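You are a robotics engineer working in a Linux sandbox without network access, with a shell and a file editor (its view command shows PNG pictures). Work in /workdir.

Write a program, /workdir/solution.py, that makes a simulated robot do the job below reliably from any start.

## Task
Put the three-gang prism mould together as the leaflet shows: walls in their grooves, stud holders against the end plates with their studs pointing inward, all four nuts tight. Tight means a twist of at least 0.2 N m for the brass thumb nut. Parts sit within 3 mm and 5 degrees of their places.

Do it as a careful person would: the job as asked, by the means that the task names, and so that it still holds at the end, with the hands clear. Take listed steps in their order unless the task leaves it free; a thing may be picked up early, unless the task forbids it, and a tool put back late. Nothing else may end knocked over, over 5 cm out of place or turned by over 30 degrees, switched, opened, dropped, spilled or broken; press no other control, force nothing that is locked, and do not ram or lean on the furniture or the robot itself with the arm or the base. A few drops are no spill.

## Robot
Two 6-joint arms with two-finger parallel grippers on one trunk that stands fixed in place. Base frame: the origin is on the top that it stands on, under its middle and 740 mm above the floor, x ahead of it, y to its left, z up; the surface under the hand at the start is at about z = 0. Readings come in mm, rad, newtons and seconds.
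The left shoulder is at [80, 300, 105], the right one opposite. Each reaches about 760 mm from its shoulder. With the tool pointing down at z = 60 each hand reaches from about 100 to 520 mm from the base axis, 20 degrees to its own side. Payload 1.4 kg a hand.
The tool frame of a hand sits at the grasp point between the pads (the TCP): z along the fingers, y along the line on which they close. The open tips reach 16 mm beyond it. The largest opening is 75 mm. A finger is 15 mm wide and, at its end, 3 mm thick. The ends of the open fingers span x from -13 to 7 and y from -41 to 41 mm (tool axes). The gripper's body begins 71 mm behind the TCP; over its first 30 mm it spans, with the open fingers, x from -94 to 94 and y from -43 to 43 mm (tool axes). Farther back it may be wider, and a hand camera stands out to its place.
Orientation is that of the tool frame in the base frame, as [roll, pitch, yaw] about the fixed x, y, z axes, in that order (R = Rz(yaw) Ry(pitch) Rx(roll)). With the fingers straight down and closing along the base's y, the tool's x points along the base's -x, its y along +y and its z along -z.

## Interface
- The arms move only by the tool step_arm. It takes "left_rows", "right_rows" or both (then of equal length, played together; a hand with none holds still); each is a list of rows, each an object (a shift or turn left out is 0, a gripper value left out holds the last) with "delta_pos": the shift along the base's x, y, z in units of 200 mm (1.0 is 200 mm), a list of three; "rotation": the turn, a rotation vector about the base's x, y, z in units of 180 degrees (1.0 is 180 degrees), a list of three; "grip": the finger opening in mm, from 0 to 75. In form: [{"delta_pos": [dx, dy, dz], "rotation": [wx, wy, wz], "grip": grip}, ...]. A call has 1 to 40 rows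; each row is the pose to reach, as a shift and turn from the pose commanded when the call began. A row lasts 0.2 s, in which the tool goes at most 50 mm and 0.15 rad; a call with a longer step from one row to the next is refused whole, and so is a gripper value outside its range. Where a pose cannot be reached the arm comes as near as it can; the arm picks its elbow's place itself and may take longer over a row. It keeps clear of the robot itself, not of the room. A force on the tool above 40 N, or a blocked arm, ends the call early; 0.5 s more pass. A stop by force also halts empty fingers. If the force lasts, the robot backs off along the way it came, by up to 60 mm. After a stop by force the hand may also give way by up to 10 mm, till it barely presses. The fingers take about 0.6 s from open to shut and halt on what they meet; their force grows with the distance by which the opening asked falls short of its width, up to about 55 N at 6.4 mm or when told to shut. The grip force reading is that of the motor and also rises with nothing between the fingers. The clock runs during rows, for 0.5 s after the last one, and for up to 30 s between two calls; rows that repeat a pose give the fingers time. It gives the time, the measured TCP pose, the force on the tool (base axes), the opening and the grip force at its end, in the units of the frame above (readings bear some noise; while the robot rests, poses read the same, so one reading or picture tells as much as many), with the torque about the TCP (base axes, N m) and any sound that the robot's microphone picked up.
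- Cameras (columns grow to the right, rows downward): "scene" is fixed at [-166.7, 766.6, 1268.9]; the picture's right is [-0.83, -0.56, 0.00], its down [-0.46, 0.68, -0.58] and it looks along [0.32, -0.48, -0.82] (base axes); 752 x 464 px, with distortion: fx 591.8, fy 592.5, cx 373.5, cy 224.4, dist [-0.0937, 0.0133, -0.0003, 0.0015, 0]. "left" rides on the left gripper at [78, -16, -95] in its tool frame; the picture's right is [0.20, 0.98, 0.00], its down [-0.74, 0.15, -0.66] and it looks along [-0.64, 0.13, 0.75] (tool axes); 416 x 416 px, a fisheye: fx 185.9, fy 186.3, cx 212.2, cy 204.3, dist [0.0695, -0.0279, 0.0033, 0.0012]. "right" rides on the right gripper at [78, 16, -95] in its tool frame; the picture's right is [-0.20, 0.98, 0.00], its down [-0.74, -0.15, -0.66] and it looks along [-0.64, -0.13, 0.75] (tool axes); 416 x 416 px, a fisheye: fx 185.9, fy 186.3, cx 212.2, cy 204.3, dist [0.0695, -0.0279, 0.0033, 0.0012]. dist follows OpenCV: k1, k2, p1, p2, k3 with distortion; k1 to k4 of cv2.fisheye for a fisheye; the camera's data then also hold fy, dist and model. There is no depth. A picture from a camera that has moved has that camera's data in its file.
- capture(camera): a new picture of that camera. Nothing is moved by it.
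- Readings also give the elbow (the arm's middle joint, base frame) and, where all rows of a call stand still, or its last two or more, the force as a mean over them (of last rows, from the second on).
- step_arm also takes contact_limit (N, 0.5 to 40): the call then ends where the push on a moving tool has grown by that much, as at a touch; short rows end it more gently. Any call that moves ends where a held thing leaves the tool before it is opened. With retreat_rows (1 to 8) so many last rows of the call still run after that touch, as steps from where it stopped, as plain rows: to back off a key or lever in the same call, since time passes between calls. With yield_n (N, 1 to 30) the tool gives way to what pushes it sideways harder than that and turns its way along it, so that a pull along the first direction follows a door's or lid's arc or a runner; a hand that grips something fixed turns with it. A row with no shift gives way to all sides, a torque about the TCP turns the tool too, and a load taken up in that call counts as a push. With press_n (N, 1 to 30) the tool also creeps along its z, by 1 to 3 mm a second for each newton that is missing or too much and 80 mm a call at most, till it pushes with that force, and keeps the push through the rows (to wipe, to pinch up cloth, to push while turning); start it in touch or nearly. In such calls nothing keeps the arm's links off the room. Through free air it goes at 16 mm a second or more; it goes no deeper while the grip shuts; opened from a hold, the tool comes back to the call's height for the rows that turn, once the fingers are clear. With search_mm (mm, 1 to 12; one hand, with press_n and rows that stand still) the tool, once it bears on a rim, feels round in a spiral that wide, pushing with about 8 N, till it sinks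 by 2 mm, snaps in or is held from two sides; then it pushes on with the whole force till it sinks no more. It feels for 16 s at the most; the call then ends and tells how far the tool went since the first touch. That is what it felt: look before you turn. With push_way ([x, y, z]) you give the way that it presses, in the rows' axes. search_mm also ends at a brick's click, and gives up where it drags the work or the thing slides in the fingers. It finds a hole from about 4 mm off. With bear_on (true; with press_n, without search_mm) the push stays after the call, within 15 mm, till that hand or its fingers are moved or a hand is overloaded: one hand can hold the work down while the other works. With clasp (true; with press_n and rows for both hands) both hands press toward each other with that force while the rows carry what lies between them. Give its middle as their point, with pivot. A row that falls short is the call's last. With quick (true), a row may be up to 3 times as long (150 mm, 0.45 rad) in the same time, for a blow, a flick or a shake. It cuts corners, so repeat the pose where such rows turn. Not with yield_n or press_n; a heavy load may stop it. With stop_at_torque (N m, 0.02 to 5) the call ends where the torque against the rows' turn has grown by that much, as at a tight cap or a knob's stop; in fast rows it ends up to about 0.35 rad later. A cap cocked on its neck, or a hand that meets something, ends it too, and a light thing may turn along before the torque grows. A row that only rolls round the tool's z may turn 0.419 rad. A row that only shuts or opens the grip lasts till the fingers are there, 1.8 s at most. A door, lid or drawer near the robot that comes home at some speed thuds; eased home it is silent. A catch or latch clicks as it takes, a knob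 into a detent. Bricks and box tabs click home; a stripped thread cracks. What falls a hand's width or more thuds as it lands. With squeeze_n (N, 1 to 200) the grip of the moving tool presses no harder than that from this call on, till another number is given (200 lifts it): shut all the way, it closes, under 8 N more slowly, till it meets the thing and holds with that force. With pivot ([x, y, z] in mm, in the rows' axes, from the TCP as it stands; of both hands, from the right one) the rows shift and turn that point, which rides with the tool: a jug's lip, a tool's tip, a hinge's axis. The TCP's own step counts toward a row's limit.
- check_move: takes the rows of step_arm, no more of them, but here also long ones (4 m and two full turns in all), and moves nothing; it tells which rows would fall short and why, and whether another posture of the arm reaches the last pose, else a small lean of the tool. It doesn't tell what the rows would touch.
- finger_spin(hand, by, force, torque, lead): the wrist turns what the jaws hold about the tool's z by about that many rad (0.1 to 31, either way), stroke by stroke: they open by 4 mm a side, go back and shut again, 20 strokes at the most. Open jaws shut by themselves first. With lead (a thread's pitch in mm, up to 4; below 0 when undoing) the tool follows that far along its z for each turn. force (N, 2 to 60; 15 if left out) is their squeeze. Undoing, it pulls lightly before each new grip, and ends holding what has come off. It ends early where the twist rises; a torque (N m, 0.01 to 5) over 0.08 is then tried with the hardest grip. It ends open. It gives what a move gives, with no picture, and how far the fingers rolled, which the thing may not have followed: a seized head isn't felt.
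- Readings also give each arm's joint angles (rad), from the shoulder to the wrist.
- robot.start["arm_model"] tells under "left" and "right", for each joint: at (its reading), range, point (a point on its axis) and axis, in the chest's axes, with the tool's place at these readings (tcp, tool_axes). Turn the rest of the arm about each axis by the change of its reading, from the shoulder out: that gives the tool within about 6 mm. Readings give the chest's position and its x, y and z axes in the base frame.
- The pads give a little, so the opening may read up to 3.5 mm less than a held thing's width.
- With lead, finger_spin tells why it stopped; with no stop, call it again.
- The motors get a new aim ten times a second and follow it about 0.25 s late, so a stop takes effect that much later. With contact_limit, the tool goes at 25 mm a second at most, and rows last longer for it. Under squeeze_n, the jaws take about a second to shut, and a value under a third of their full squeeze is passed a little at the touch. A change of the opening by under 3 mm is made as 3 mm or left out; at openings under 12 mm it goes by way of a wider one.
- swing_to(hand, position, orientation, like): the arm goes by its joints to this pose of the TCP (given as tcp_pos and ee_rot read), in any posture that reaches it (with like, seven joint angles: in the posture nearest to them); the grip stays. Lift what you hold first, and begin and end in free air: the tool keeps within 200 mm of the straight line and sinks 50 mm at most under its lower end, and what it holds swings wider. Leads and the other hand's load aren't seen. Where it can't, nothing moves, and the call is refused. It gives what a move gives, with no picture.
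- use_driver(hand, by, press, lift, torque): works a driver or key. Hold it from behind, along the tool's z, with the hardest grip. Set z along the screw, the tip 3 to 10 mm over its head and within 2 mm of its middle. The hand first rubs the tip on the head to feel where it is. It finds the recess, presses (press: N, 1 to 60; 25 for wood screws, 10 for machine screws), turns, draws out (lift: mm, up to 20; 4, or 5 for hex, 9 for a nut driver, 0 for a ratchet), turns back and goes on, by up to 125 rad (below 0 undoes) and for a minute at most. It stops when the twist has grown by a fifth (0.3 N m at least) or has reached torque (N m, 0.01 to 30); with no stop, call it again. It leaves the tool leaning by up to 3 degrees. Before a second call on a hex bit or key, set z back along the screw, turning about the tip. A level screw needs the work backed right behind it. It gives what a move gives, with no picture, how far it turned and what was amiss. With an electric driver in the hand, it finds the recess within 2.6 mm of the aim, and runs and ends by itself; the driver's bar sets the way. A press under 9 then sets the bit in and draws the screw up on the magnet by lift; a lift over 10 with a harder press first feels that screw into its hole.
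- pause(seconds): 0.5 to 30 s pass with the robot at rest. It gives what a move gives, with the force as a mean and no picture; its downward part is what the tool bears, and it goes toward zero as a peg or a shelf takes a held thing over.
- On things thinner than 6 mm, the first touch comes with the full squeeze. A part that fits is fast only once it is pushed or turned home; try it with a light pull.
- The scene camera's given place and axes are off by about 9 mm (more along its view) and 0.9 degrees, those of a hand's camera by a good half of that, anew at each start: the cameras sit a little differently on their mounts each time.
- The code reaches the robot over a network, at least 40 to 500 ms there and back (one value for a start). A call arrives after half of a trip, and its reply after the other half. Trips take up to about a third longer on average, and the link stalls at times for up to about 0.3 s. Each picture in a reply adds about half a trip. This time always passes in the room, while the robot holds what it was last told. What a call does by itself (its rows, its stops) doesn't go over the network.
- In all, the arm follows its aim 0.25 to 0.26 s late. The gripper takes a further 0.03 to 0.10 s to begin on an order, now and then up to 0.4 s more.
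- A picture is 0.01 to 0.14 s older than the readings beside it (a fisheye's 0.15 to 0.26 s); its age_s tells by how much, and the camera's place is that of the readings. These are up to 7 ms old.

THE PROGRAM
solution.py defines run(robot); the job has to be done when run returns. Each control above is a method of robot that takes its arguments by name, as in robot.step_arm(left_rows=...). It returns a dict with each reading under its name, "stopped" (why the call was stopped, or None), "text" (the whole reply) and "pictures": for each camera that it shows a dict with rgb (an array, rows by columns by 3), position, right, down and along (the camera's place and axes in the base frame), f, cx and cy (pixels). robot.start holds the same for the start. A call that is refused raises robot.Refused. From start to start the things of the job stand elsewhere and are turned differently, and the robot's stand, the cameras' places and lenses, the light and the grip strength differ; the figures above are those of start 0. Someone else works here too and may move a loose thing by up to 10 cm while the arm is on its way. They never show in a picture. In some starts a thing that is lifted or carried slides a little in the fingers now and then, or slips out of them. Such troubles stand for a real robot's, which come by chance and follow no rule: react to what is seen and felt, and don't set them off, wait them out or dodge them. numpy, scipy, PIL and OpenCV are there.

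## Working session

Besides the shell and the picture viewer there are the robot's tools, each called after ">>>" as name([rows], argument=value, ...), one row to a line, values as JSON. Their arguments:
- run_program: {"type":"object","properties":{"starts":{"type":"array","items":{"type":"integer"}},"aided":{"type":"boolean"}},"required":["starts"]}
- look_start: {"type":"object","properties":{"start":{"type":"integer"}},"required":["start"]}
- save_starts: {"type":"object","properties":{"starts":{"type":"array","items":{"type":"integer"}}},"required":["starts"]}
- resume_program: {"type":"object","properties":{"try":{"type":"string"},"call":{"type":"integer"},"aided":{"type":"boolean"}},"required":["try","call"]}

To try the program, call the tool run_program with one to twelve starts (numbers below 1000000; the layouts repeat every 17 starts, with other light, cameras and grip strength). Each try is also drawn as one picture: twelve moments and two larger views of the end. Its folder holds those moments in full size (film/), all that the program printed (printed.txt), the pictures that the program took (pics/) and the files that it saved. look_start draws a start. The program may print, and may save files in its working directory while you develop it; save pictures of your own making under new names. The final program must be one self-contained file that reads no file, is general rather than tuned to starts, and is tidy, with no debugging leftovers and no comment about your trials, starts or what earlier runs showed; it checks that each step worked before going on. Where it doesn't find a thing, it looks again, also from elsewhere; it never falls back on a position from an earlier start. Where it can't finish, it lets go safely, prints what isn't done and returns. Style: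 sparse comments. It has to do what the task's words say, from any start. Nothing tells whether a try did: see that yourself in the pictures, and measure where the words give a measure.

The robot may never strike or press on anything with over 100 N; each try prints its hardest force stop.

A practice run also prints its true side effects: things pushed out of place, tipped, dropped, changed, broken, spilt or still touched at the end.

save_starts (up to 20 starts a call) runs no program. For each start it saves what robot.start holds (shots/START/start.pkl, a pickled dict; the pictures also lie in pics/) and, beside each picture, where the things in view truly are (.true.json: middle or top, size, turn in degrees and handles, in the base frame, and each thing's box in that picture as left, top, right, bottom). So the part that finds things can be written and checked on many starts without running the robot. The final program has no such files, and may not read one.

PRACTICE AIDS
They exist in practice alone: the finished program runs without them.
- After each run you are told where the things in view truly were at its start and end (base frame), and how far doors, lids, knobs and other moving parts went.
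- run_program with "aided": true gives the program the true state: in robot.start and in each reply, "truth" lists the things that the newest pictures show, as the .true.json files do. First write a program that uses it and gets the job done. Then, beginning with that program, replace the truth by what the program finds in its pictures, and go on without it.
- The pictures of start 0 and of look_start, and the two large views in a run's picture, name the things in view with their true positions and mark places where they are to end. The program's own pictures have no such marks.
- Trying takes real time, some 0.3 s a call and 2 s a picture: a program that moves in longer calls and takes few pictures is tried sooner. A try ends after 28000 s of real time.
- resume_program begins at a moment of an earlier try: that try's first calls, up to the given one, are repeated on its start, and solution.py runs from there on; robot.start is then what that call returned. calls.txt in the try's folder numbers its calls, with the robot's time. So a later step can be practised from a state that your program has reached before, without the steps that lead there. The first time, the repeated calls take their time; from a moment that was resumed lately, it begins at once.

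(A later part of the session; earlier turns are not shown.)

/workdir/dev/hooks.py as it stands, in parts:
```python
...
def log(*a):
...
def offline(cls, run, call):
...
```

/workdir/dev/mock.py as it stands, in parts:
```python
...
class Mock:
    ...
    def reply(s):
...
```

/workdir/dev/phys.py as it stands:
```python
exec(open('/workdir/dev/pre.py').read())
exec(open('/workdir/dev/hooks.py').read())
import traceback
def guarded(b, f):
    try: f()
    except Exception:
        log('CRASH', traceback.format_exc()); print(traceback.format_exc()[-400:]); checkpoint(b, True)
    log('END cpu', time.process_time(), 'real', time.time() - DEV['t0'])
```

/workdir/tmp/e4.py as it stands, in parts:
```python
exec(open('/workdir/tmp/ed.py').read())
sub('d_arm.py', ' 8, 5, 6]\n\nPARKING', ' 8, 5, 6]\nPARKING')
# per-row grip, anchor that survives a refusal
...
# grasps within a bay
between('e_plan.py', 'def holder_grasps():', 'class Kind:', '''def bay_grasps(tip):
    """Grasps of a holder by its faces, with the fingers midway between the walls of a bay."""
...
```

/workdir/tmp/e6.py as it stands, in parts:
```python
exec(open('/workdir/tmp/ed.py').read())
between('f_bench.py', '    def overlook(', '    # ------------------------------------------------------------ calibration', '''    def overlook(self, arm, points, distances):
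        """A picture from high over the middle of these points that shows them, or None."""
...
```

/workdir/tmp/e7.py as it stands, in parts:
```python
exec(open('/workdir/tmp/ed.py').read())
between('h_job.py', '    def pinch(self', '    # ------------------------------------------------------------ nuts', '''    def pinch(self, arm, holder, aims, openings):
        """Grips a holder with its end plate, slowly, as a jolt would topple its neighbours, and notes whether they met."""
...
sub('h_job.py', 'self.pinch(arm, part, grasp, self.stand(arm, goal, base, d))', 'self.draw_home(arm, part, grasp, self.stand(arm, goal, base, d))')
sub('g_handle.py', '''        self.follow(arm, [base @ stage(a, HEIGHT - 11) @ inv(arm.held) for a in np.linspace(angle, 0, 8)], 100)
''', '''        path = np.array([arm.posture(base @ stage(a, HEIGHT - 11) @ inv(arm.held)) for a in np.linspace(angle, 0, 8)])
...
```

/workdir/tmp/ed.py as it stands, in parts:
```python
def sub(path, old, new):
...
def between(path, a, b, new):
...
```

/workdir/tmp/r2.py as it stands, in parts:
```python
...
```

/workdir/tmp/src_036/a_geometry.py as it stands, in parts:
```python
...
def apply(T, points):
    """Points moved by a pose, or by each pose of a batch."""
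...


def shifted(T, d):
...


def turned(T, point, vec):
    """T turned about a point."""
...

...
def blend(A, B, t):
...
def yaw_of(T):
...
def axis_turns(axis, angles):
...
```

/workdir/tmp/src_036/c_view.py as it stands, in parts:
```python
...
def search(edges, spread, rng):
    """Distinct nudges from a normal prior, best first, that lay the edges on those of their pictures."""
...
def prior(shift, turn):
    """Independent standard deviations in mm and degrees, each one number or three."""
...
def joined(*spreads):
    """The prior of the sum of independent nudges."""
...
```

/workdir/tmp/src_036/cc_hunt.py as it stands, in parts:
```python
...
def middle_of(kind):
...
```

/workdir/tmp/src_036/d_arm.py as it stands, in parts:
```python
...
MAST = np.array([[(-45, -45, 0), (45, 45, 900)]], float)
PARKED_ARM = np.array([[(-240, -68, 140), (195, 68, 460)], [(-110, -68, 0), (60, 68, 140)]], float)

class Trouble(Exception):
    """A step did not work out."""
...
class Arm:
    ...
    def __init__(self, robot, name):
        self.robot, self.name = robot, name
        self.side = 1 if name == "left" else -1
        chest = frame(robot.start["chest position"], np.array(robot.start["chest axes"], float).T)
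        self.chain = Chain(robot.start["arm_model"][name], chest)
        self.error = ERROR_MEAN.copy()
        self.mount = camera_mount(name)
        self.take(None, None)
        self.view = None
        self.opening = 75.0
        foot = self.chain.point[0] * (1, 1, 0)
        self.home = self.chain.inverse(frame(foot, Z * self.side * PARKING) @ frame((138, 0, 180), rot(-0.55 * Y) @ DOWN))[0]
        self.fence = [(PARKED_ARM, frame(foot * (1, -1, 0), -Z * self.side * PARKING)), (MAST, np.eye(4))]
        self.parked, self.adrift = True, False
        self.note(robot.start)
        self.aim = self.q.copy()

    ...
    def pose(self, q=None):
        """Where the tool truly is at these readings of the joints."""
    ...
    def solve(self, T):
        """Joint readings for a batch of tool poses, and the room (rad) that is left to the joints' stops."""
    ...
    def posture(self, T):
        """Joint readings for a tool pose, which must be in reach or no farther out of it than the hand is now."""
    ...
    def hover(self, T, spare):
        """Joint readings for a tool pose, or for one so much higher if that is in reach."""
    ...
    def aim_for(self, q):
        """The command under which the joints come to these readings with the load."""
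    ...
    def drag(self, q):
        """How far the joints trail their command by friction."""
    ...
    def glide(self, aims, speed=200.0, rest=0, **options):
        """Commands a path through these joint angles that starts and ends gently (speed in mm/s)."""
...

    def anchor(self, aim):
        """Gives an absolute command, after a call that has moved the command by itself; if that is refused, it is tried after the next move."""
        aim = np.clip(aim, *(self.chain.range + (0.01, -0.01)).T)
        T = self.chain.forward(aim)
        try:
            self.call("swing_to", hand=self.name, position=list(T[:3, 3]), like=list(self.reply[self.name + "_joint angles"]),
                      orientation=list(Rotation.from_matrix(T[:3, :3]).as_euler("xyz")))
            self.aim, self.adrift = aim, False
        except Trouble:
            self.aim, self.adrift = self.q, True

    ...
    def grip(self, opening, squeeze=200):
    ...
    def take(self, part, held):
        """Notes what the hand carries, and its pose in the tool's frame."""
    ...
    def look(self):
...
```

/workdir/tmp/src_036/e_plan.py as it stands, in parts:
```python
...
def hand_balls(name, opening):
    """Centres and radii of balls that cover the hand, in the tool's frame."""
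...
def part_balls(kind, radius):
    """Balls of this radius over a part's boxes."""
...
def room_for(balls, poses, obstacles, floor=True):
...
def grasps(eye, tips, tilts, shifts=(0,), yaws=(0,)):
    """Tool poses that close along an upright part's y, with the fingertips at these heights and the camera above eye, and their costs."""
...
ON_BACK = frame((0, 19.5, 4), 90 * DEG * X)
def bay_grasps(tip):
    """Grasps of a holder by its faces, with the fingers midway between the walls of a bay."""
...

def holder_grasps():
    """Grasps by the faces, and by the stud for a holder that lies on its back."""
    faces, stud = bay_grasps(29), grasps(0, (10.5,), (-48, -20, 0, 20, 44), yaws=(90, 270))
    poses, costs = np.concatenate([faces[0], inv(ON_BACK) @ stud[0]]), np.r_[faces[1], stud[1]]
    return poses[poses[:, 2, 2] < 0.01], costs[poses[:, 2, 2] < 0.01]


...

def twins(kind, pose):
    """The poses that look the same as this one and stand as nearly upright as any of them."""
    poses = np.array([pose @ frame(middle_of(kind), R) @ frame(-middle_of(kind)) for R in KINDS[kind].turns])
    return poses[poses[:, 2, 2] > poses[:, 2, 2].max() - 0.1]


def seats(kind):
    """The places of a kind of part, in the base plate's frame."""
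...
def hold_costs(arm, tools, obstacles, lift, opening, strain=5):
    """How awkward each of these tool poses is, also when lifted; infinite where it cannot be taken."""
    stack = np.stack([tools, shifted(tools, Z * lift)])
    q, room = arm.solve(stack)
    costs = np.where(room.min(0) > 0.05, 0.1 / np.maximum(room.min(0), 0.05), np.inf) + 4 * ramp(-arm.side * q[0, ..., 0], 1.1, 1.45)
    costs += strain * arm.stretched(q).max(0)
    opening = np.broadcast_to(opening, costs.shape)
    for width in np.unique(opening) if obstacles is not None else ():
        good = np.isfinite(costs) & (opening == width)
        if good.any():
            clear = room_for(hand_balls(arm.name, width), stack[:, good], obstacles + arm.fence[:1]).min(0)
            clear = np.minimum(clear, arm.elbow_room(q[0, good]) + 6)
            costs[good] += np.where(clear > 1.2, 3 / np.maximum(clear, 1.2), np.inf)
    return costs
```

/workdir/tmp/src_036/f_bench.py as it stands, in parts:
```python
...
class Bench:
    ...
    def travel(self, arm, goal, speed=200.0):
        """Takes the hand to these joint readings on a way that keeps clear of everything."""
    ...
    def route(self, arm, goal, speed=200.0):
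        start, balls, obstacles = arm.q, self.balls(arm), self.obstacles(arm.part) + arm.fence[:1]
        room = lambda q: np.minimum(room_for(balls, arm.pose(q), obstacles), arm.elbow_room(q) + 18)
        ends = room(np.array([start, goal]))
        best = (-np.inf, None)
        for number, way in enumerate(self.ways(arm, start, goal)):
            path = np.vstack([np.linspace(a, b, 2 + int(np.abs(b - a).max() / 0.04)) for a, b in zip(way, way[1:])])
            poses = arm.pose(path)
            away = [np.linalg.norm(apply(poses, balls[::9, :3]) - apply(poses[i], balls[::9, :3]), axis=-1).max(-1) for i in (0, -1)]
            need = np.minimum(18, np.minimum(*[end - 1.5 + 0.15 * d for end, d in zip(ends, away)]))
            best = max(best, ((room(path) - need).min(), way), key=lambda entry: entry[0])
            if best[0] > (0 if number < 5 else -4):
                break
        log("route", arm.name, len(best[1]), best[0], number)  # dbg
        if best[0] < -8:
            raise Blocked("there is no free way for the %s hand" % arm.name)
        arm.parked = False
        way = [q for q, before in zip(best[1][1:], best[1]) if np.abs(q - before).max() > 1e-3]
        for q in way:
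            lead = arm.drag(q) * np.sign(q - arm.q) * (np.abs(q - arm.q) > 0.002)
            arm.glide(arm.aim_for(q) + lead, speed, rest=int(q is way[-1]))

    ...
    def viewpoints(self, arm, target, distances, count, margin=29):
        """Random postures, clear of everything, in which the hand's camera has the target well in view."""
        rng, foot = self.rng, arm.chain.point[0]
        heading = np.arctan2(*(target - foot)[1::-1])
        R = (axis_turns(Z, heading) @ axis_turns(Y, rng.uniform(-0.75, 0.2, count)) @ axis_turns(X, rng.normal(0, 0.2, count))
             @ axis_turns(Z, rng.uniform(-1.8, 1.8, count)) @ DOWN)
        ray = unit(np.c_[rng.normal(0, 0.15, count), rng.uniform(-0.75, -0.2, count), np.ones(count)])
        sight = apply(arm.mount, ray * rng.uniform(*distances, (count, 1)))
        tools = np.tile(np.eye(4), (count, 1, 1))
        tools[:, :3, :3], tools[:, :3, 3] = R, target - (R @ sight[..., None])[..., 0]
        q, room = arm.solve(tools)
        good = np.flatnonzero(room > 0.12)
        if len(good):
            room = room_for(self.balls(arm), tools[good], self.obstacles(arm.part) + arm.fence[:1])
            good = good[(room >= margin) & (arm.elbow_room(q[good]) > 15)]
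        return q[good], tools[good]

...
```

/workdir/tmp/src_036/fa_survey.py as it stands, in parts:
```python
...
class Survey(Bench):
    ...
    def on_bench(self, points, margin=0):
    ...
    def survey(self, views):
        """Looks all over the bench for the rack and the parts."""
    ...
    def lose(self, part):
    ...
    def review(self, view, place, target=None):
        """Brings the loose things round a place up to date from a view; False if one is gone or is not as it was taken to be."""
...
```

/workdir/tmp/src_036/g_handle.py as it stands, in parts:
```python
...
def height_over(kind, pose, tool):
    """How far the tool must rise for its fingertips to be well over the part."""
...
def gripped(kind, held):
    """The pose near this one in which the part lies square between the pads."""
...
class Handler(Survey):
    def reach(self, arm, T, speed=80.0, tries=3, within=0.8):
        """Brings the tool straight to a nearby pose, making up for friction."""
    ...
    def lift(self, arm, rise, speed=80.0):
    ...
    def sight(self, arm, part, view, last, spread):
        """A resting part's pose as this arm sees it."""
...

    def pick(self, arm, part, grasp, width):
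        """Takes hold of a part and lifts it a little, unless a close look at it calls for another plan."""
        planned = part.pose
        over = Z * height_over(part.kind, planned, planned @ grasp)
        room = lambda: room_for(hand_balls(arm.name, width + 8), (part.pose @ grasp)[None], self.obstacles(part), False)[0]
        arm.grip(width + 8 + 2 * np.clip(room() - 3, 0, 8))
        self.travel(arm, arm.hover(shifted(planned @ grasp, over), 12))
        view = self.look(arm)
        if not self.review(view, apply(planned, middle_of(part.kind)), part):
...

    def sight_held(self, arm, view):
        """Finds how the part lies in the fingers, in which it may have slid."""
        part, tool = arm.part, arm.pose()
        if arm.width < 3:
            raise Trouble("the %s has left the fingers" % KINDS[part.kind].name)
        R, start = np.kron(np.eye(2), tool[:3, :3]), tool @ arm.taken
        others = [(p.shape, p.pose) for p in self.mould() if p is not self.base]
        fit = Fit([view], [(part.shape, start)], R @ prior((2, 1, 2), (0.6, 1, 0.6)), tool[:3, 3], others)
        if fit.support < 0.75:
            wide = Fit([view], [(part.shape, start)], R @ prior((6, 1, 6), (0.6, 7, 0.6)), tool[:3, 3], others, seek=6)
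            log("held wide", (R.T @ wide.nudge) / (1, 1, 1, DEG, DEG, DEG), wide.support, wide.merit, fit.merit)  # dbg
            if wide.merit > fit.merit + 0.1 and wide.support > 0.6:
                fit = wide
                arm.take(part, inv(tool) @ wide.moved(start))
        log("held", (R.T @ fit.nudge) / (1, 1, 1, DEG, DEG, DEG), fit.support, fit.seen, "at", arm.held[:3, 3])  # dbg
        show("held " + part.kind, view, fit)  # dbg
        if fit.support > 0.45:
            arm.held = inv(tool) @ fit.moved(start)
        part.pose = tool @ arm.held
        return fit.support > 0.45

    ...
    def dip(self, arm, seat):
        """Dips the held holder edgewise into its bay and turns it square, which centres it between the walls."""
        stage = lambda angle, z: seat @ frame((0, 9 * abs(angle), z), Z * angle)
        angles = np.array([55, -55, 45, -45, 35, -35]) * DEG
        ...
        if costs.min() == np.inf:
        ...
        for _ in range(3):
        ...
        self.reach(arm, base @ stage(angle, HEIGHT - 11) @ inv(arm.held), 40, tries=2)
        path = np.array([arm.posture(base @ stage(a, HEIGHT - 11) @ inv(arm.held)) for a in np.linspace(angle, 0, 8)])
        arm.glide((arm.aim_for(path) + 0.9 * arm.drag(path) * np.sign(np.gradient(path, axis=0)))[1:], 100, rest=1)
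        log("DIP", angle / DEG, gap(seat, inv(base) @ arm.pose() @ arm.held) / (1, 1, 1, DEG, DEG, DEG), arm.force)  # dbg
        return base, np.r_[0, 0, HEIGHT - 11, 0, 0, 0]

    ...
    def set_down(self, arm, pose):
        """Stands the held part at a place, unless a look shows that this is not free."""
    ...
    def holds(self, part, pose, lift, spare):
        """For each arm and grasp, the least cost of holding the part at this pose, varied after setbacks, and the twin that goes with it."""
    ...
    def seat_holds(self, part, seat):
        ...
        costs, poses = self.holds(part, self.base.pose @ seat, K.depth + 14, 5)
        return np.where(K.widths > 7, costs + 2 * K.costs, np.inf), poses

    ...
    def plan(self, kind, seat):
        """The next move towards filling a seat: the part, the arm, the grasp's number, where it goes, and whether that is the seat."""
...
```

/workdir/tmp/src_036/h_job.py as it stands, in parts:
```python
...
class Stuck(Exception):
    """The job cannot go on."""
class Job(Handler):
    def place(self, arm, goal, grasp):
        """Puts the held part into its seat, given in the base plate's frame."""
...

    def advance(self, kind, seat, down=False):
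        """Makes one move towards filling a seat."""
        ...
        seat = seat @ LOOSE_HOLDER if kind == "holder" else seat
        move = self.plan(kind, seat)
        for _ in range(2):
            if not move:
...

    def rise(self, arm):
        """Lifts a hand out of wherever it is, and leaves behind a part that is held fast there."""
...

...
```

```bash
cd /workdir; cat dev/pre.py dev/hooks.py; cat dev/mock.py; cat tmp/m1.py; python3 tmp/r2.py; nproc; free -g
```

```text
import os; os.environ["OMP_NUM_THREADS"]=os.environ["OPENBLAS_NUM_THREADS"]="1"
import sys,pickle,time,glob,json; sys.path.insert(0,'/workdir/dev')
from load import load; load(globals())
exec(open('/workdir/dev/viz.py').read())
np.set_printoptions(precision=2,suppress=True,linewidth=200)
def nominal(n):
    s=1 if n=='right' else -1
    al=unit(np.array([-.643,-.133*s,.7545])); ri=unit(np.array([-.203*s,.979,0])); ri=unit(ri-al*(al@ri))
    return frame((78,16*s,-95),np.stack([ri,np.cross(al,ri),al],1))
def readpose(o,n): return frame(o[n+'_tcp_pos'],Rotation.from_euler('xyz',o[n+'_ee_rot']).as_matrix())
def fit_mount(pics,n):
    p=dict(pics[0]); p['rgb']=np.mean([q['rgb'] for q in pics],0); v=View(p); v.pose=nominal(n)
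    f=Fit([v],[(finger_shape(75),np.eye(4))],prior(4.5,.3),(0,0,0),seek=6)
    return inv(f.moved(np.eye(4)))@nominal(n),f
# development hooks: logging, annotated pictures, checkpoints
import os, pickle, time, re
cv2.setNumThreads(1)
np.set_printoptions(precision=2, suppress=True, linewidth=200, legacy='1.25')
DEV = dict(calls=0, t=0.0, n=0, t0=time.time(), trace=[])
def fmt(a): return '%.2f' % a if isinstance(a, (float, np.floating)) else str(a)
def log(*a):
    if a[0] == 'TROUBLE':
        DEV['troubles'] = DEV.get('troubles', 0) + 1
        if DEV['troubles'] > DEV.get('patience', 14): raise RuntimeError('too many troubles: %s' % a[1])
    with open('log.txt', 'a') as f: print('[%d %.0fs]' % (DEV['calls'], DEV['t']), *map(fmt, a), file=f)
def pack(view):
    d = {k: v for k, v in vars(view).items() if k not in ('image', 'fields', 'rgb', 'mask', 'clear', 'cache', 'open', 'colours', 'ridges', 'tints')}
    d['rgb'] = cv2.imencode('.png', view.rgb)[1]; d['mask'] = cv2.imencode('.png', view.mask)[1]; d['clear'] = cv2.imencode('.png', view.clear)[1]; d['open'] = cv2.imencode('.png', view.open)[1]; return d
def unpack(d):
    v = View.__new__(View); vars(v).update(d); v.rgb = cv2.imdecode(d['rgb'], 1); v.mask = cv2.imdecode(d['mask'], 0); v.clear = cv2.imdecode(d.get('clear', d['mask']), 0); v.hand = d.get('hand', []); v.open = cv2.imdecode(d.get('open', d['mask']), 0)
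    return v
def show(tag, view, *fits, parts=(), **extra):
    os.makedirs('dbg', exist_ok=True); DEV['n'] += 1
    name = 'dbg/%04d_%s' % (DEV['calls'], tag.replace(' ', '_'))
    while os.path.exists(name + '.jpg'): name += '+'
    im = up(view.rgb, 2)
    for f in fits:
        for k, e in enumerate(f.edges):
            if e.view is view: draw_fit(im, f, 2, k)
    draw_parts(im, view, list(parts), 2)
    label(im, name[4:] + ' ' + ' '.join('%.2f/%d' % (f.support, f.seen) for f in fits))
    cv2.imwrite(name + '.jpg', im, [cv2.IMWRITE_JPEG_QUALITY, 88])
    pickle.dump(dict(view=pack(view), fits=[dict(f.args, nudge=f.nudge) for f in fits], **extra), open(name + '.pkl', 'wb'))
_fit_init = Fit.__init__
def _init(self, views, parts, spread, pivot, others=(), **kw):
    _fit_init(self, views, parts, spread, pivot, others, **kw)
    name = lambda s: next((k for k, v in SHAPES.items() if v is s), None)
    self.args = dict(parts=[(name(s), T) for s, T in parts], spread=spread, pivot=pivot, others=[(name(s), T) for s, T in others], kw=kw)
Fit.__init__ = _init
class Spy:
    def __init__(s, robot): s._r = robot; s.start = robot.start; s.Refused = robot.Refused
    def __getattr__(s, k):
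        f = getattr(s._r, k)
        def call(**kw):
            o = f(**kw); DEV['calls'] += 1; DEV['t'] = o.get('t', DEV['t'])
            if o.get('truth'): DEV['truth'] = o['truth']
            if o.get('stopped'): log('STOPPED', o['stopped'])
            extra = [l for l in o.get('text', '').split('\n') if l and not re.match(r'(t:|left_|right_|chest |left joints|right joints|truth|picture|\[image)', l)]
            if extra and k != 'capture': log('TEXT', ' | '.join(extra)[:600])
            return o
        return call
def checkpoint(job, views=False):
    r = job.robot; job.robot = None
    for a in job.arms: a.robot = None
    import copy
    state = dict(calls=DEV['calls'], arms=[{k: v for k, v in vars(a).items() if k not in ('chain', 'part', 'reply', 'view')} for a in job.arms],
                 holds=[job.parts.index(a.part) if a.part else None for a in job.arms],
                 parts=[{k: v for k, v in vars(p).items() if k != 'shape'} for p in job.parts],
                 model=DEV['model'], views=[pack(v) for v in job.views] if views else [], rest={k: v for k, v in vars(job).items() if k not in ('robot', 'arms', 'parts', 'base', 'leaflet', 'sightings', 'views')})
    os.makedirs('ckpt', exist_ok=True); pickle.dump(state, open('ckpt/%d.pkl' % DEV['calls'], 'wb'))
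    job.robot = r
    for a in job.arms: a.robot = r
    log('CHECKPOINT', DEV['calls'])
def restore(cls, robot, path):
    st = pickle.load(open(path, 'rb')); robot.start = dict(robot.start, **st['model']); DEV['model'] = st['model']
    job = cls(robot); DEV['calls'] = st['calls']; job.unseen = []; vars(job).update(st['rest']); job.views = [unpack(d) for d in st.get('views', [])]
    for d in st['parts']:
        p = Part(d['kind'], d['pose']); vars(p).update(d); job.parts.append(p)
    job.base = [p for p in job.parts if p.kind == 'base'][0]; job.leaflet = [p for p in job.parts if p.kind == 'leaflet'][0]
    for a, d, h in zip(job.arms, st['arms'], st['holds']):
        vars(a).update(d); a.robot = robot; a.view = View(pickle.load(open('/workdir/shots/0/start.pkl', 'rb'))['pictures'][a.name]); mask_hand(a.view, a.mount, 75); a.part = None if h is None else job.parts[h]; a.fence[2:] = job.fixtures[1:]
    for p in job.parts:
        if hasattr(p, 'tight'): p.fast = p.tight or p.kind == 'holder' and p.seat is not None; del p.tight
    return job
def remember(robot): DEV['model'] = {k: v for k, v in robot.start.items() if k not in ('pictures', 'truth', 'text')}
def truth_world(job, things):
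    for k, T, t in truth_parts(things):
        if k == 'base' and T[1, 0] < 0: T = T @ frame(turn=Z * np.pi)
        job.parts.append(Part(k, T))
    job.base = [p for p in job.parts if p.kind == 'base'][0]
    job.parts.append(Part('leaflet', job.base.pose @ frame((0, -125, 0), Z * np.pi) @ frame(turn=X * 60 * DEG) @ frame((0, 150, 0))))

def resume(cls, robot, run, call):
    b = restore(cls, Spy(robot), '/workdir/runs/%s/ckpt/%d.pkl' % (run, call))
    for a in b.arms: a.note(robot.start)
    return b
def refit(path, k=0, **kw):
    d = pickle.load(open(path, 'rb')); v = unpack(d['view']); f = d['fits'][k]; S = lambda l: [(SHAPES[n], T) for n, T in l]
    return v, Fit([v], S(f['parts']), f['spread'], f['pivot'], S(f['others']), **dict(f['kw'], **kw)), d
def offline(cls, run, call):
    class R: start = pickle.load(open('/workdir/shots/0/start.pkl', 'rb')); Refused = Exception
    globals()['log'] = lambda *a: print(*map(fmt, a))
    return restore(cls, R(), '/workdir/runs/%s/ckpt/%d.pkl' % (run, call))
# a kinematic stand-in for the robot, to catch slips in the code before a real try
exec(open('/workdir/dev/phys.py').read())
class Mock:
    Refused = type('Refused', (Exception,), {})
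    def __init__(s, job): s.job = job; s.n = 0; s.rows = 0; s.q = {a.name: a.q.copy() for a in job.arms}; s.cmd = {a.name: a.chain.forward(a.aim) for a in job.arms}; s.w = {a.name: a.opening for a in job.arms}; s.stop = lambda a, g: g; s.trace = []
    def reply(s):
        o = dict(stopped=None, text=''); s.n += 1
        for a in s.job.arms:
            T = a.chain.forward(s.q[a.name]); q = np.zeros(7); q[a.chain.used] = s.q[a.name]
            o.update({a.name + k: v for k, v in {'_tcp_pos': T[:3, 3], '_ee_rot': Rotation.from_matrix(T[:3, :3]).as_euler('xyz'), '_joint angles': q, '_gripper_width': s.w[a.name], '_contact_force': np.zeros(3), '_torque': np.zeros(3), '_grasp_force': 0}.items()})
        return o
    def go(s, a, T):
        s.cmd[a.name] = T; q = a.chain.inverse(T)[0]; q = q + a.torques(q, own=False) / STIFFNESS; d = a.drag(q)
        s.q[a.name] = np.clip(s.q[a.name], q - d, q + d); s.trace.append((a.name, a.pose(s.q[a.name]), s.w[a.name]))
    def step_arm(s, **kw):
        for a in s.job.arms:
            T0 = s.cmd[a.name]
            for r in kw.get(a.name + '_rows', []):
                s.rows += 1; s.go(a, nudged(T0, np.r_[np.array(r['delta_pos']) * 200, np.array(r['rotation']) * np.pi]))
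                if 'grip' in r: s.w[a.name] = s.stop(a, r['grip'])
            if 'press_n' in kw and a.name + '_rows' in kw: s.go(a, shifted(s.cmd[a.name], -Z * s.sink(a)))
        return s.reply()
    def swing_to(s, hand, position, orientation, like):
        s.cmd[hand] = frame(position, Rotation.from_euler('xyz', orientation).as_matrix()); return s.reply()
def mocked(run, call):
    b = offline(Job, run, call); m = Mock(b); b.robot = m
    for a in b.arms: a.robot = m; a.note(m.reply())
    globals()['checkpoint'] = lambda *a: 0; globals()['show'] = lambda *a, **k: 0
    b.look = lambda arm=None: None; b.review = lambda *a: True; b.sight = lambda arm, part, *a: part.pose; b.sight_mould = lambda *a, **k: b.base.pose
    def held(arm, view): arm.part.pose = arm.pose() @ arm.held; return True
    b.sight_held = held; b.inspect = lambda *a: None
    def stop(a, g):
        if g > 0: return g
        p = a.pose()[:3, 3]; near = min((x for x in b.parts if x.kind in KINDS), key=lambda x: np.linalg.norm(apply(x.pose, middle_of(x.kind)) - p))
        return 21.6 if a.opening == 0 and m.w[a.name] == 56 else KINDS[near.kind].widths[0]
    m.stop = stop
    def sink(a):
        T = a.pose() @ a.held; return apply(T, corners_of(a.part.kind))[:, 2].min() - (b.floor(T[None, :2, 3])[0] + dict(bar=40, nut=57).get(a.part.kind, 0))
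    m.sink = sink
    return b, m
exec(open('/workdir/dev/mock.py').read())
import sys
run, call = sys.argv[1], int(sys.argv[2])
b, m = mocked(run, call)
print([(p.kind, p.seat is not None) for p in b.parts])
b.audit = lambda: None
lines=[]
def log(*a):
    if a[0] in ('PLAN','TROUBLE','RESULT','PINCH','route') and (a[0]!='route' or a[4]>4): print(*map(fmt,a))
def stop(a, g):
    p = a.pose()[:3, 3]; near = min((x for x in b.parts if x.kind in KINDS), key=lambda x: np.linalg.norm(apply(x.pose, middle_of(x.kind)) - p))
    if g <= 0: return KINDS[near.kind].widths[0]
    if near.kind in ('holder','end') and near.seat is not None and a.part is None and g < 22: return 21.6
    return g
m.stop = stop
def wig(arm, *a, **k):
    T = shifted(arm.pose(), -Z * m.sink(arm)); q = arm.solve(T)[0]; m.q[arm.name] = q; m.cmd[arm.name] = arm.chain.forward(q); arm.note(m.reply()); arm.aim = q
b.wiggle = wig
t=time.process_time()
try:
    for kind in ('end','wall','holder','bar'): b.fill(kind)
except Stuck as e: print('STUCK', e)
print(time.process_time()-t, m.n, m.rows)
[695.8  441.02   0.  ]
  tip 12 yaw 0 roll 0 stretch room -13 (42, -1.2, 0.1, -0.27, 137.0)
  tip 12 yaw 0 roll 10 stretch room 8 (36, -2.7, 0.12, 0.14, 139.0)
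  tip 12 yaw 0 roll 20 stretch room 37 (48, 1.3, 0.9, 0.56, 29.0)
  tip 12 yaw 10 roll 0 stretch room -5 (48, 7.2, 0.21, -0.22, 34.0)
  tip 12 yaw 10 roll 10 stretch room 35 (36, -4.5, -0.09, -0.06, 139.0)
  tip 12 yaw 10 roll 20 stretch room 61 (36, -4.7, -0.05, -0.03, 136.0)
  tip 12 yaw 20 roll 0 stretch room 16 (48, 7.2, 0.71, 0.3, 34.0)
  tip 12 yaw 20 roll 10 stretch room 40 (48, 4.3, 1.0, 0.59, 31.0)
  tip 12 yaw 20 roll 20 stretch room 64 (48, 1.3, 1.19, 0.81, 29.0)
  tip 12 yaw 30 roll 0 stretch room 32 (48, 5.1, 0.92, 0.51, 34.0)
  tip 12 yaw 30 roll 10 stretch room 51 (48, 3.1, 1.1, 0.69, 31.0)
  tip 12 yaw 30 roll 20 stretch room 69 (48, -0.7, 1.23, 0.85, 29.0)
  tip 12 yaw 40 roll 0 stretch room 44 (48, -14.4, 1.03, 0.63, 34.0)
  tip 12 yaw 40 roll 10 stretch room 57 (48, -15.3, 1.15, 0.74, 31.0)
  tip 12 yaw 40 roll 20 stretch room 69 (48, -15.8, 1.23, 0.85, 29.0)
  tip 24 yaw 0 roll 0 stretch room -6 (48, 0.9, 0.1, -0.23, 148.0)
  tip 24 yaw 0 roll 10 stretch room 18 (48, 2.0, 0.11, 0.13, 148.0)
  tip 24 yaw 0 roll 20 stretch room 39 (42, 0.7, 0.14, 0.16, 147.0)
  tip 24 yaw 10 roll 0 stretch room 10 (54, 4.9, 0.59, 0.18, 33.0)
  tip 24 yaw 10 roll 10 stretch room 43 (42, -4.0, -0.09, -0.07, 150.0)
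  tip 24 yaw 10 roll 20 stretch room 66 (42, -4.3, -0.05, -0.03, 147.0)
  tip 24 yaw 20 roll 0 stretch room 33 (54, 4.9, 0.89, 0.52, 33.0)
  tip 24 yaw 20 roll 10 stretch room 56 (54, 2.2, 0.99, 0.74, 31.0)
  tip 24 yaw 20 roll 20 stretch room 63 (48, 8.9, 1.19, 0.79, 41.0)
  tip 24 yaw 30 roll 0 stretch room 51 (54, 4.9, 1.03, 0.7, 33.0)
  tip 24 yaw 30 roll 10 stretch room 69 (54, 2.2, 1.15, 0.84, 31.0)
  tip 24 yaw 30 roll 20 stretch room 68 (48, 5.1, 1.24, 0.84, 41.0)
  tip 24 yaw 40 roll 0 stretch room 65 (54, -10.3, 1.19, 0.81, 33.0)
  tip 24 yaw 40 roll 10 stretch room 77 (54, -9.1, 1.27, 0.9, 31.0)
  tip 24 yaw 40 roll 20 stretch room 68 (48, -12.3, 1.24, 0.84, 41.0)
[717.1  517.17   0.  ]
  tip 12 yaw 0 roll 0 stretch room -20 (42, 5.8, -0.08, -0.3, 137.0)
  tip 12 yaw 0 roll 10 stretch room -4 (36, 8.4, -0.04, -0.22, 139.0)
  tip 12 yaw 0 roll 20 stretch room 23 (36, 5.3, -0.01, 0.01, 136.0)
  tip 12 yaw 10 roll 0 stretch room -21 (48, 7.2, 0.21, -0.3, 34.0)
  tip 12 yaw 10 roll 10 stretch room 5 (48, 4.3, 0.48, 0.07, 31.0)
  tip 12 yaw 10 roll 20 stretch room 30 (48, 1.3, 0.89, 0.48, 29.0)
  tip 12 yaw 20 roll 0 stretch room -3 (48, 7.2, 0.21, -0.22, 34.0)
  tip 12 yaw 20 roll 10 stretch room 17 (48, 4.3, 0.71, 0.31, 31.0)
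  tip 12 yaw 20 roll 20 stretch room 36 (48, 1.3, 0.96, 0.55, 29.0)
  tip 12 yaw 30 roll 0 stretch room 9 (48, 7.2, 0.58, 0.18, 34.0)
  tip 12 yaw 30 roll 10 stretch room 24 (48, 4.3, 0.81, 0.4, 31.0)
  tip 12 yaw 30 roll 20 stretch room 38 (48, 1.3, 0.97, 0.57, 29.0)
  tip 12 yaw 40 roll 0 stretch room 17 (48, 7.2, 0.73, 0.32, 34.0)
  tip 12 yaw 40 roll 10 stretch room 26 (48, 4.3, 0.84, 0.43, 31.0)
  tip 12 yaw 40 roll 20 stretch room 34 (48, 1.3, 0.94, 0.53, 29.0)
  tip 24 yaw 0 roll 0 stretch room -21 (42, 17.8, -0.07, -0.3, 149.0)
  tip 24 yaw 0 roll 10 stretch room 12 (48, 2.2, -0.07, -0.05, 148.0)
  tip 24 yaw 0 roll 20 stretch room 28 (42, 8.3, -0.01, 0.01, 147.0)
  tip 24 yaw 10 roll 0 stretch room -4 (54, 4.9, 0.21, -0.22, 33.0)
  tip 24 yaw 10 roll 10 stretch room 20 (54, 2.2, 0.77, 0.36, 31.0)
  tip 24 yaw 10 roll 20 stretch room 29 (48, 13.3, 0.88, 0.47, 41.0)
  tip 24 yaw 20 roll 0 stretch room 16 (54, 4.9, 0.7, 0.3, 33.0)
  tip 24 yaw 20 roll 10 stretch room 34 (54, 2.2, 0.94, 0.53, 31.0)
  tip 24 yaw 20 roll 20 stretch room 36 (48, 13.3, 0.95, 0.55, 41.0)
  tip 24 yaw 30 roll 0 stretch room 30 (54, 4.9, 0.89, 0.49, 33.0)
  tip 24 yaw 30 roll 10 stretch room 44 (54, 2.2, 1.03, 0.63, 31.0)
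  tip 24 yaw 30 roll 20 stretch room 37 (48, 13.3, 0.97, 0.56, 41.0)
  tip 24 yaw 40 roll 0 stretch room 40 (54, 4.9, 0.99, 0.59, 33.0)
  tip 24 yaw 40 roll 10 stretch room 47 (54, 2.2, 1.07, 0.66, 31.0)
  tip 24 yaw 40 roll 20 stretch room 34 (48, 12.1, 0.93, 0.52, 41.0)
2
               total        used        free      shared  buff/cache   available
Mem:               3           0           3           0           0           3
Swap:              0           0           0
```

```bash
cd /workdir; ls runs/036_start52 runs/036_start52/ckpt runs/036_start50/ckpt runs/036_start54/ckpt; grep -E "PLAN|TROUBLE|RESULT|STOPPED|LOST|MOVED|cpu|found" runs/036_start52/log.txt | head -80
```

```text
runs/036_start50/ckpt:
118.pkl
142.pkl
169.pkl
190.pkl
217.pkl
246.pkl
280.pkl
306.pkl
327.pkl
366.pkl
371.pkl
409.pkl
450.pkl
492.pkl
531.pkl
564.pkl
568.pkl
600.pkl
623.pkl
649.pkl
675.pkl
701.pkl
727.pkl
753.pkl
779.pkl
805.pkl
831.pkl
857.pkl
88.pkl
883.pkl
909.pkl

runs/036_start52:
calls.txt
ckpt
dbg
film
film.png
log.txt
pics
printed.txt
solution.py

runs/036_start52/ckpt:
97.pkl

runs/036_start54/ckpt:
106.pkl
136.pkl
152.pkl
179.pkl
213.pkl
240.pkl
269.pkl
290.pkl
317.pkl
344.pkl
358.pkl
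386.pkl
427.pkl
469.pkl
484.pkl
509.pkl
546.pkl
633.pkl
655.pkl
689.pkl
80.pkl
[97 224s] found wall [569. 310.   0.]
[97 224s] found wall [549. 397.   0.]
[97 224s] found nut [303. 266.   0.]
[97 224s] found nut [274. 225.   0.]
[97 224s] found holder [247.  -1.   8.]
[97 224s] found nut [236. 309.   0.]
[97 224s] found nut [347. 411.   0.]
[97 224s] found wall [717. 253.   0.]
[97 224s] found wall [494. 457.   0.]
[97 224s] found holder [146. 231.   0.]
[97 224s] found bar [ 184. -180.    0.]
[97 224s] found holder [106. -21.   8.]
[97 224s] found end [696. 441.   0.]
[97 224s] found end [717. 517.   0.]
[97 224s] found bar [-47. -86.   0.]
[97 224s] found holder [153. -78.   8.]
[97 224s] found holder [152.  17.   8.]
[97 224s] found holder [199. -39.   8.]
[127 337s] found wall [494. 457.   0.]
[127 337s] found wall [568. 311.   0.]
[127 337s] found wall [548. 397.   0.]
[127 337s] found wall [715. 253.   0.]
[127 337s] found nut [345. 412.   0.]
[127 337s] found nut [235. 310.   0.]
[127 337s] found nut [273. 226.   0.]
[127 337s] found nut [304. 267.   0.]
[127 337s] found holder [153. -76.   8.]
[127 337s] found holder [145. 230.   0.]
[127 337s] found bar [ 185. -183.    0.]
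[127 337s] found holder [107. -20.   8.]
[127 337s] found holder [246.  -2.   8.]
[127 337s] found holder [153.  15.   8.]
[127 337s] found holder [200. -41.   8.]
[127 337s] found end [695. 440.   0.]
[127 337s] found end [717. 515.   0.]
[127 337s] found bar [-45. -79.   0.]
[172 482s] found wall [567. 311.   0.]
[172 482s] found nut [303. 267.   0.]
[172 482s] found nut [235. 310.   0.]
[172 482s] found nut [347. 412.   0.]
[172 482s] found wall [548. 397.   0.]
[172 482s] found wall [494. 458.   0.]
[172 482s] found nut [274. 226.   0.]
[172 482s] found wall [716. 254.   0.]
[172 482s] found bar [ 185. -181.    0.]
[172 482s] found holder [152.  16.   8.]
[172 482s] found holder [246.  -2.   8.]
[172 482s] found holder [199. -40.   8.]
[172 482s] found holder [145. 230.   0.]
[172 482s] found holder [153. -77.   8.]
[172 482s] found holder [106. -23.   8.]
[172 482s] found end [717. 515.   0.]
[172 482s] found end [695. 441.   0.]
[172 482s] found bar [-47. -89.   0.]
[176 509s] END cpu 114.29 real 703.48
```

```bash
cd /workdir; cat > tmp/e1.py <<'EOF'
exec(open('/workdir/tmp/ed.py').read())
# guard
sub('d_arm.py', '''PARKED_ARM = ''', '''# The room round the arms' feet and behind the mast that the robot keeps its hands out of.
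GUARDED = np.array([box for y in (-300, 300) for box in ([(0, y - 60, 0), (120, y + 60, 150)], [(16, y - 118, 0), (104, y + 118, 58)])]
                   + [[(-600, -100, 0), (-110, 100, 900)]], float)
PARKED_ARM = ''')
sub('d_arm.py', '''        self.parked, self.adrift = True, False
''', '''        self.keep_out = [self.fence[0], (GUARDED, np.eye(4))]
        self.parked, self.adrift = True, False
''')
sub('d_arm.py', '''    def anchor(self, aim):''', '''    def follow(self, tools, speed):
        """Takes the tool on from the first of these poses through the others, leading each joint by its friction."""
        path = np.array([self.posture(T) for T in tools])
        self.glide((self.aim_for(path) + 0.9 * self.drag(path) * np.sign(np.gradient(path, axis=0)))[1:], speed, rest=1)

    def anchor(self, aim):''')
sub('e_plan.py', 'obstacles + arm.fence[:1]', 'obstacles + arm.keep_out')
sub('f_bench.py', 'self.obstacles(arm.part) + arm.fence[:1]\n', 'self.obstacles(arm.part) + arm.keep_out\n')
sub('f_bench.py', 'self.obstacles(arm.part) + arm.fence[:1])', 'self.obstacles(arm.part) + arm.keep_out)')
sub('g_handle.py', '''        path = np.array([arm.posture(base @ stage(a, HEIGHT - 11) @ inv(arm.held)) for a in np.linspace(angle, 0, 8)])
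        arm.glide((arm.aim_for(path) + 0.9 * arm.drag(path) * np.sign(np.gradient(path, axis=0)))[1:], 100, rest=1)
''', '''        arm.follow([base @ stage(a, HEIGHT - 11) @ inv(arm.held) for a in np.linspace(angle, 0, 8)], 100)
''')
# grasps
between('e_plan.py', 'def holder_grasps():', 'def twins(', '''def stud_grasps():
    """Grasps of a holder that lies on its back."""
    poses, costs = grasps(0, (10.5,), (-48, -20, 0, 20, 44), yaws=(90, 270))
    poses = inv(ON_BACK) @ poses
    return poses[poses[:, 2, 2] < 0.01], costs[poses[:, 2, 2] < 0.01]


def edge_grasps():
    """Grasps for a holder whose faces are out of the fingers' reach."""
    poses, costs = grasps(35, (20,), range(-48, 49, 12), (0, -4, 4), (90, 270))
    return poses, costs / 4 + 6


class Kind:
    """How a kind of part is handled: its name, its mass (kg), how deep it goes into its seat, its grasps by their width
    (the usual ones first), and the turns (degrees) that leave it looking the same."""

    def __init__(self, name, mass, depth, holds, *turns):
        self.name, self.mass, self.depth = name, mass, depth
        self.grasps, self.costs = map(np.concatenate, zip(*holds.values()))
        self.widths = np.repeat(list(holds), [len(costs) for _, costs in holds.values()])
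        self.turns = np.array([np.eye(3)] + [rot(v * DEG) for v in turns])


TILTS = range(-42, 43, 6)
FLIPS = (180 * X, 180 * Y, 180 * Z)
KINDS = dict(end=Kind("end plate", 0.70, 58, {14: grasps(76, (12, 21), TILTS, (0, -9, 9, -18, 18), (0, 180))}, 180 * Y),
             wall=Kind("wall", 0.57, 40, {10: grasps(76, (12, 21), TILTS, (0, -9, 9, -18, 18))}, *FLIPS),
             holder=Kind("stud holder", 0.11, 40, {8: bay_grasps(29), 6: stud_grasps(), 39: edge_grasps()}, 90 * Y, 180 * Y, 270 * Y),
             bar=Kind("clamp bar", 0.40, 18, {30: grasps(46, (2.5,), range(-24, 25, 6), (0, -8, 8))}, *FLIPS),
             nut=Kind("thumb nut", 0.07, 8, {26: grasps(30, (4,), range(-48, 49, 6))}, *[a * Z for a in range(10, 360, 10)]))
# Grasps anywhere along a long part, which do for dragging it.
TOWS = {kind: grasps(30, tips, range(-60, 61, 6), (0, -40, 40, -60, 60, -76, 76), (0, 180))
        for kind, tips in dict(end=(14, 24), wall=(14, 24), bar=(2.5,)).items()}


''')
sub('g_handle.py', 'np.where(K.widths > 7, costs', 'np.where(K.widths == K.widths[0], costs')
# take hold, pick, tow
between('g_handle.py', '    def pick(self', '    def sight_held(', '''    def take_hold(self, arm, part, grasp, width, spare=8):
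        """Closes the fingers on a part and gives its pose in the tool's frame, unless a close look at it calls for another plan."""
        planned, least = part.pose, width + spare
        over = Z * height_over(part.kind, planned, planned @ grasp)
        room = lambda: room_for(hand_balls(arm.name, least), (part.pose @ grasp)[None], self.obstacles(part), False)[0]
        arm.grip(min(least + 2 * np.clip(room() - 3, 0, 8), 75))
        self.travel(arm, arm.hover(shifted(planned @ grasp, over), 12))
        view = self.look(arm)
        if not self.review(view, apply(planned, middle_of(part.kind)), part):
            return None
        if room() < 0.5 or arm.solve(part.pose @ grasp)[1] < 0.02:
            return None
        if arm.opening > least + 3 + 2 * max(room() - 3, 0):
            arm.grip(least + 2 * max(room() - 3, 0))
        lean = np.r_[0, 0, 0, part.pose[:3, 0] * 3 * DEG * (part.kind == "holder")]
        seen = self.sight(arm, part, view, part.pose, joined(prior((3, 3, 3.5), (0.6, 0.6, 2)), lean[:, None]))
        self.reach(arm, shifted(seen @ grasp, over), tries=1)
        seen = self.sight(arm, part, self.look(arm), seen, prior(2, (0.4, 0.4, 1)))
        for _ in range(2):
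            self.reach(arm, seen @ grasp, within=1.5)
            seen = self.sight(arm, part, self.look(arm), seen, prior(1.8, (0.4, 0.4, 0.8)))
            log("before closing", gap(arm.pose(), seen @ grasp)[:3])  # dbg
            short = np.linalg.norm(gap(arm.pose(), seen @ grasp)[:3])
            if short < 3:
                break
        if short > 12:
            arm.keep_out.append((np.array([[(-12, -40, -12), (12, 40, 12)]], float), seen @ grasp))
            raise Trouble("the %s hand does not get to the %s" % (arm.name, KINDS[part.kind].name))
        held = inv(arm.pose()) @ seen
        arm.grip(0)
        log("closed", arm.width, arm.reply[arm.name + "_grasp_force"])  # dbg
        if not -3 < arm.width - width < 1.5 + (spare - 8) / 4:
            arm.grip(max(arm.width, width) + 8)
            self.lose(part)
            raise Trouble("the fingers missed the %s" % KINDS[part.kind].name)
        part.handled = True
        return held

    def pick(self, arm, part, grasp, width):
        held = self.take_hold(arm, part, grasp, width)
        if held is not None:
            arm.take(part, gripped(part.kind, held))
            self.lift(arm, 25, 50)
            self.sight_held(arm, self.look(arm))

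    def tow(self, arm, part, tool, spare, grasp, goal):
        """Grips a part from this pose of the tool, which may swing it round, and drags it over the table to the goal."""
        width = KINDS[part.kind].widths[0]
        if self.take_hold(arm, part, inv(part.pose) @ tool, width, spare) is not None:
            start, end = arm.pose(), shifted(goal @ grasp, 3 * Z)
            part.pose = goal
            arm.follow([blend(start, end, t) for t in np.linspace(0, 1, 20)], 50)
            self.reach(arm, goal @ grasp, tries=2)
            log("TOWED", gap(arm.pose(), goal @ grasp) / (1, 1, 1, DEG, DEG, DEG), arm.force, arm.width)  # dbg
            arm.grip(width + 14)
            self.lift(arm, height_over(part.kind, goal, arm.pose()) + 5)

''')
s=open('/workdir/src/g_handle.py').read()
s+='''
    def tow_goal(self, arm, part, start, grasp):
        """A pose to which a part can be dragged straight, once the fingers have swung it to the start, and in which it can be picked up."""
        K, pivot, count = KINDS[part.kind], (start @ grasp)[:3, 3], 400
        shifts = axis_turns(Z, self.rng.uniform(0, 2 * np.pi, count)) @ X * self.rng.uniform(30, 230, (count, 1))
        goals = np.array([shifted(turned(start, pivot, Z * yaw), shift) for shift, yaw in zip(shifts, self.rng.normal(0, 0.6, count))])
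        plain = inv(start) @ twins(part.kind, start)[:, None] @ K.grasps[np.argsort(K.costs)[:40:3]]
        costs = np.min([hold_costs(other, goals[:, None, None] @ plain, None, 45, 0).min((1, 2)) for other in self.arms], 0)
        costs += hold_costs(arm, goals @ grasp, None, 35, 0) + np.linalg.norm((goals - start)[:, :3, 3], axis=1) / 80
        body, obstacles = part_balls(part.kind, 0), self.obstacles(part)
        swing = [blend(part.pose, start, t) for t in np.linspace(0, 1, 6)]
        for goal in goals[np.argsort(costs)[:min(80, np.isfinite(costs).sum())]]:
            tools = np.array([blend(start @ grasp, goal @ grasp, t) for t in np.linspace(0, 1, 24)])
            poses = np.concatenate([swing, tools @ inv(grasp)])
            room = room_for(body, poses, obstacles, False)
            if (room.min() > min(room[0] - 1, 6) and room[-1] > 14 and self.on_bench(apply(poses[-1], body[:, :3]), 20).all()
                    and np.isfinite(hold_costs(arm, tools, obstacles, 0, K.widths[0] + 8)).all()
                    and np.isfinite(hold_costs(arm, tools[-1:], obstacles, 35, K.widths[0] + 14)).all()
                    and self.holds(part, goal, 45, 8)[0].min() < 7 + 2 * self.setbacks):
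                return goal

    def plan_tow(self, kind):
        """A way to drag one of the parts that cannot be picked up where they lie."""
        options = []
        for part in [p for p in self.parts if p.kind == kind and kind in TOWS and p.seat is None and p.pose[2, 3] < 1 and p.pose[2, 2] > 0.99]:
            for arm, skew in product(self.arms, range(-30, 31, 10)):
                (holds, costs), spare = TOWS[kind], 9 + abs(skew)
                starts = np.array([turned(part.pose, tool[:3, 3], Z * skew * DEG) for tool in part.pose @ holds])
                costs = costs / 8 + abs(skew) / 8 + hold_costs(arm, starts @ holds, self.obstacles(), 35, KINDS[kind].widths[0] + spare)
                costs += self.setbacks * self.rng.random(len(costs))
                options += [(costs[g], arm, part, starts[g], holds[g], spare) for g in np.argsort(costs)[:3] if costs[g] < np.inf]
        for cost, arm, part, start, grasp, spare in sorted(options, key=lambda option: option[0])[:12]:
            goal = self.tow_goal(arm, part, start, grasp)
            log("PLAN TOW", kind, cost, arm.name, part.pose[:3, 3], grasp[:3, 3], grasp[:3, 2], spare, goal if goal is None else (goal[:2, 3], yaw_of(goal) / DEG, yaw_of(part.pose) / DEG))  # dbg
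            if goal is not None:
                return arm, part, start @ grasp, spare, grasp, goal
'''
open('/workdir/src/g_handle.py','w').write(s)
between('h_job.py', '''        move = self.plan(kind, seat)
        for _ in range(2):''', '''    def rise(self''', '''        for attempt in range(3):
            if attempt:
                self.parts = [p for p in self.parts if p.kind not in KINDS or p.seat is not None]
                self.survey([])
            move = self.plan(kind, seat)
            tow = not move and self.plan_tow(kind)
            if move or tow:
                break
        else:
            raise Stuck("there is no %s in sight that can be brought to its place" % KINDS[kind].name)
        if tow:
            self.tow(*tow)
        else:
            self.carry(*move)
        if self.hints:
            self.search()

''')
sub('h_job.py', '''    def advance(self''', '''    def carry(self, part, arm, g, goal, final):
        K = KINDS[part.kind]
        goal = inv(self.base.pose) @ goal if final else goal
        self.pick(arm, part, K.grasps[g], K.widths[g])
        if arm.part and final:
            self.place(arm, goal, K.grasps[g])
        elif arm.part:
            self.set_down(arm, goal)

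    def advance(self''')
EOF
python3 tmp/e1.py; cat > tmp/w1.py <<'EOF'
exec(open('/workdir/dev/phys.py').read())
b = offline(Job, '036_start52', 97)
for kind in ('end','end','wall','bar'):
    for rep in range(4):
        t=time.process_time()
        ps=[p for p in b.parts if p.kind==kind and p.seat is None]
        if not ps: break
        m=b.plan(kind, seats(kind)[0])
        if m: b.parts.remove(m[0]); print('picked', time.process_time()-t); continue
        m=b.plan_tow(kind); print(time.process_time()-t)
        if not m: print('NO TOW'); break
        m[1].pose=m[-1]
EOF
python3 tmp/w1.py
```

```text
PLAN TOW end 7.66 left [695.8  441.02   0.  ] [84.9  -0.   38.82] [-0.81  0.   -0.59] 39 None
PLAN TOW end 8.51 left [695.8  441.02   0.  ] [84.9  -0.   38.82] [-0.81  0.   -0.59] 29 None
PLAN TOW end 9.07 left [695.8  441.02   0.  ] [68.9  -0.   38.82] [-0.81  0.   -0.59] 29 None
PLAN TOW end 10.21 left [717.1  517.17   0.  ] [84.9  -0.   38.82] [-0.81  0.   -0.59] 39 None
PLAN TOW end 10.29 left [695.8  441.02   0.  ] [84.17 -0.   39.73] [-0.74  0.   -0.67] 39 None
PLAN TOW end 11.10 left [695.8  441.02   0.  ] [80.46 -0.   29.73] [-0.74  0.   -0.67] 29 None
PLAN TOW end 11.43 left [717.1  517.17   0.  ] [84.9  -0.   38.82] [-0.81  0.   -0.59] 29 None
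PLAN TOW end 11.50 left [717.1  517.17   0.  ] [68.9  -0.   38.82] [-0.81  0.   -0.59] 39 None
3.140541109
NO TOW
PLAN TOW end 7.66 left [695.8  441.02   0.  ] [84.9  -0.   38.82] [-0.81  0.   -0.59] 39 None
PLAN TOW end 8.51 left [695.8  441.02   0.  ] [84.9  -0.   38.82] [-0.81  0.   -0.59] 29 None
PLAN TOW end 9.07 left [695.8  441.02   0.  ] [68.9  -0.   38.82] [-0.81  0.   -0.59] 29 None
PLAN TOW end 10.21 left [717.1  517.17   0.  ] [84.9  -0.   38.82] [-0.81  0.   -0.59] 39 None
PLAN TOW end 10.29 left [695.8  441.02   0.  ] [84.17 -0.   39.73] [-0.74  0.   -0.67] 39 None
PLAN TOW end 11.10 left [695.8  441.02   0.  ] [80.46 -0.   29.73] [-0.74  0.   -0.67] 29 None
PLAN TOW end 11.43 left [717.1  517.17   0.  ] [84.9  -0.   38.82] [-0.81  0.   -0.59] 29 None
PLAN TOW end 11.50 left [717.1  517.17   0.  ] [68.9  -0.   38.82] [-0.81  0.   -0.59] 39 None
3.2349543890000003
NO TOW
PLAN wall 5.55 left [494.28 457.31   0.  ] [ 0.31  0.   -0.95] [450.25  77.1   10.  ] True [ 5.55  7.99 10.94   inf]
picked 0.19521069000000058
PLAN wall 7.99 left [548.88 396.98   0.  ] [ 0.41  0.   -0.91] [450.25  77.1   10.  ] True [ 7.99 10.94   inf  8.55]
picked 1.4609848199999993
PLAN wall 10.72 left [568.68 310.01   0.  ] [ 0.5   0.   -0.87] [260. 450.   0.] False [10.94   inf 10.72]
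picked 1.4190690299999993
PLAN TOW wall 2.47 left [716.63 252.74   0.  ] [64.46 -0.   29.73] [-0.74  0.   -0.67] 9 (array([535.3 , 234.19]), 144.09680348327566, 167.50204134623363)
0.9873531690000004
PLAN bar 7.85 left [ 183.64 -180.13    0.  ] [ 0.41  0.   -0.91] [474.24 195.74  50.  ] True [ 7.85   inf 12.19]
picked 1.44157079
PLAN TOW bar 7.66 right [-46.88 -86.35   0.  ] [-61.25   0.    19.87] [ 0.21  0.   -0.98] 19 (array([ -27.82, -114.35]), 166.3562598499459, 135.02077868616584)
3.227731948999999
PLAN bar 14.80 right [ -27.82 -114.35    0.  ] [ 0.21  0.   -0.98] [290. -60.   0.] False [ inf 14.8]
picked 0.6943258000000014
```

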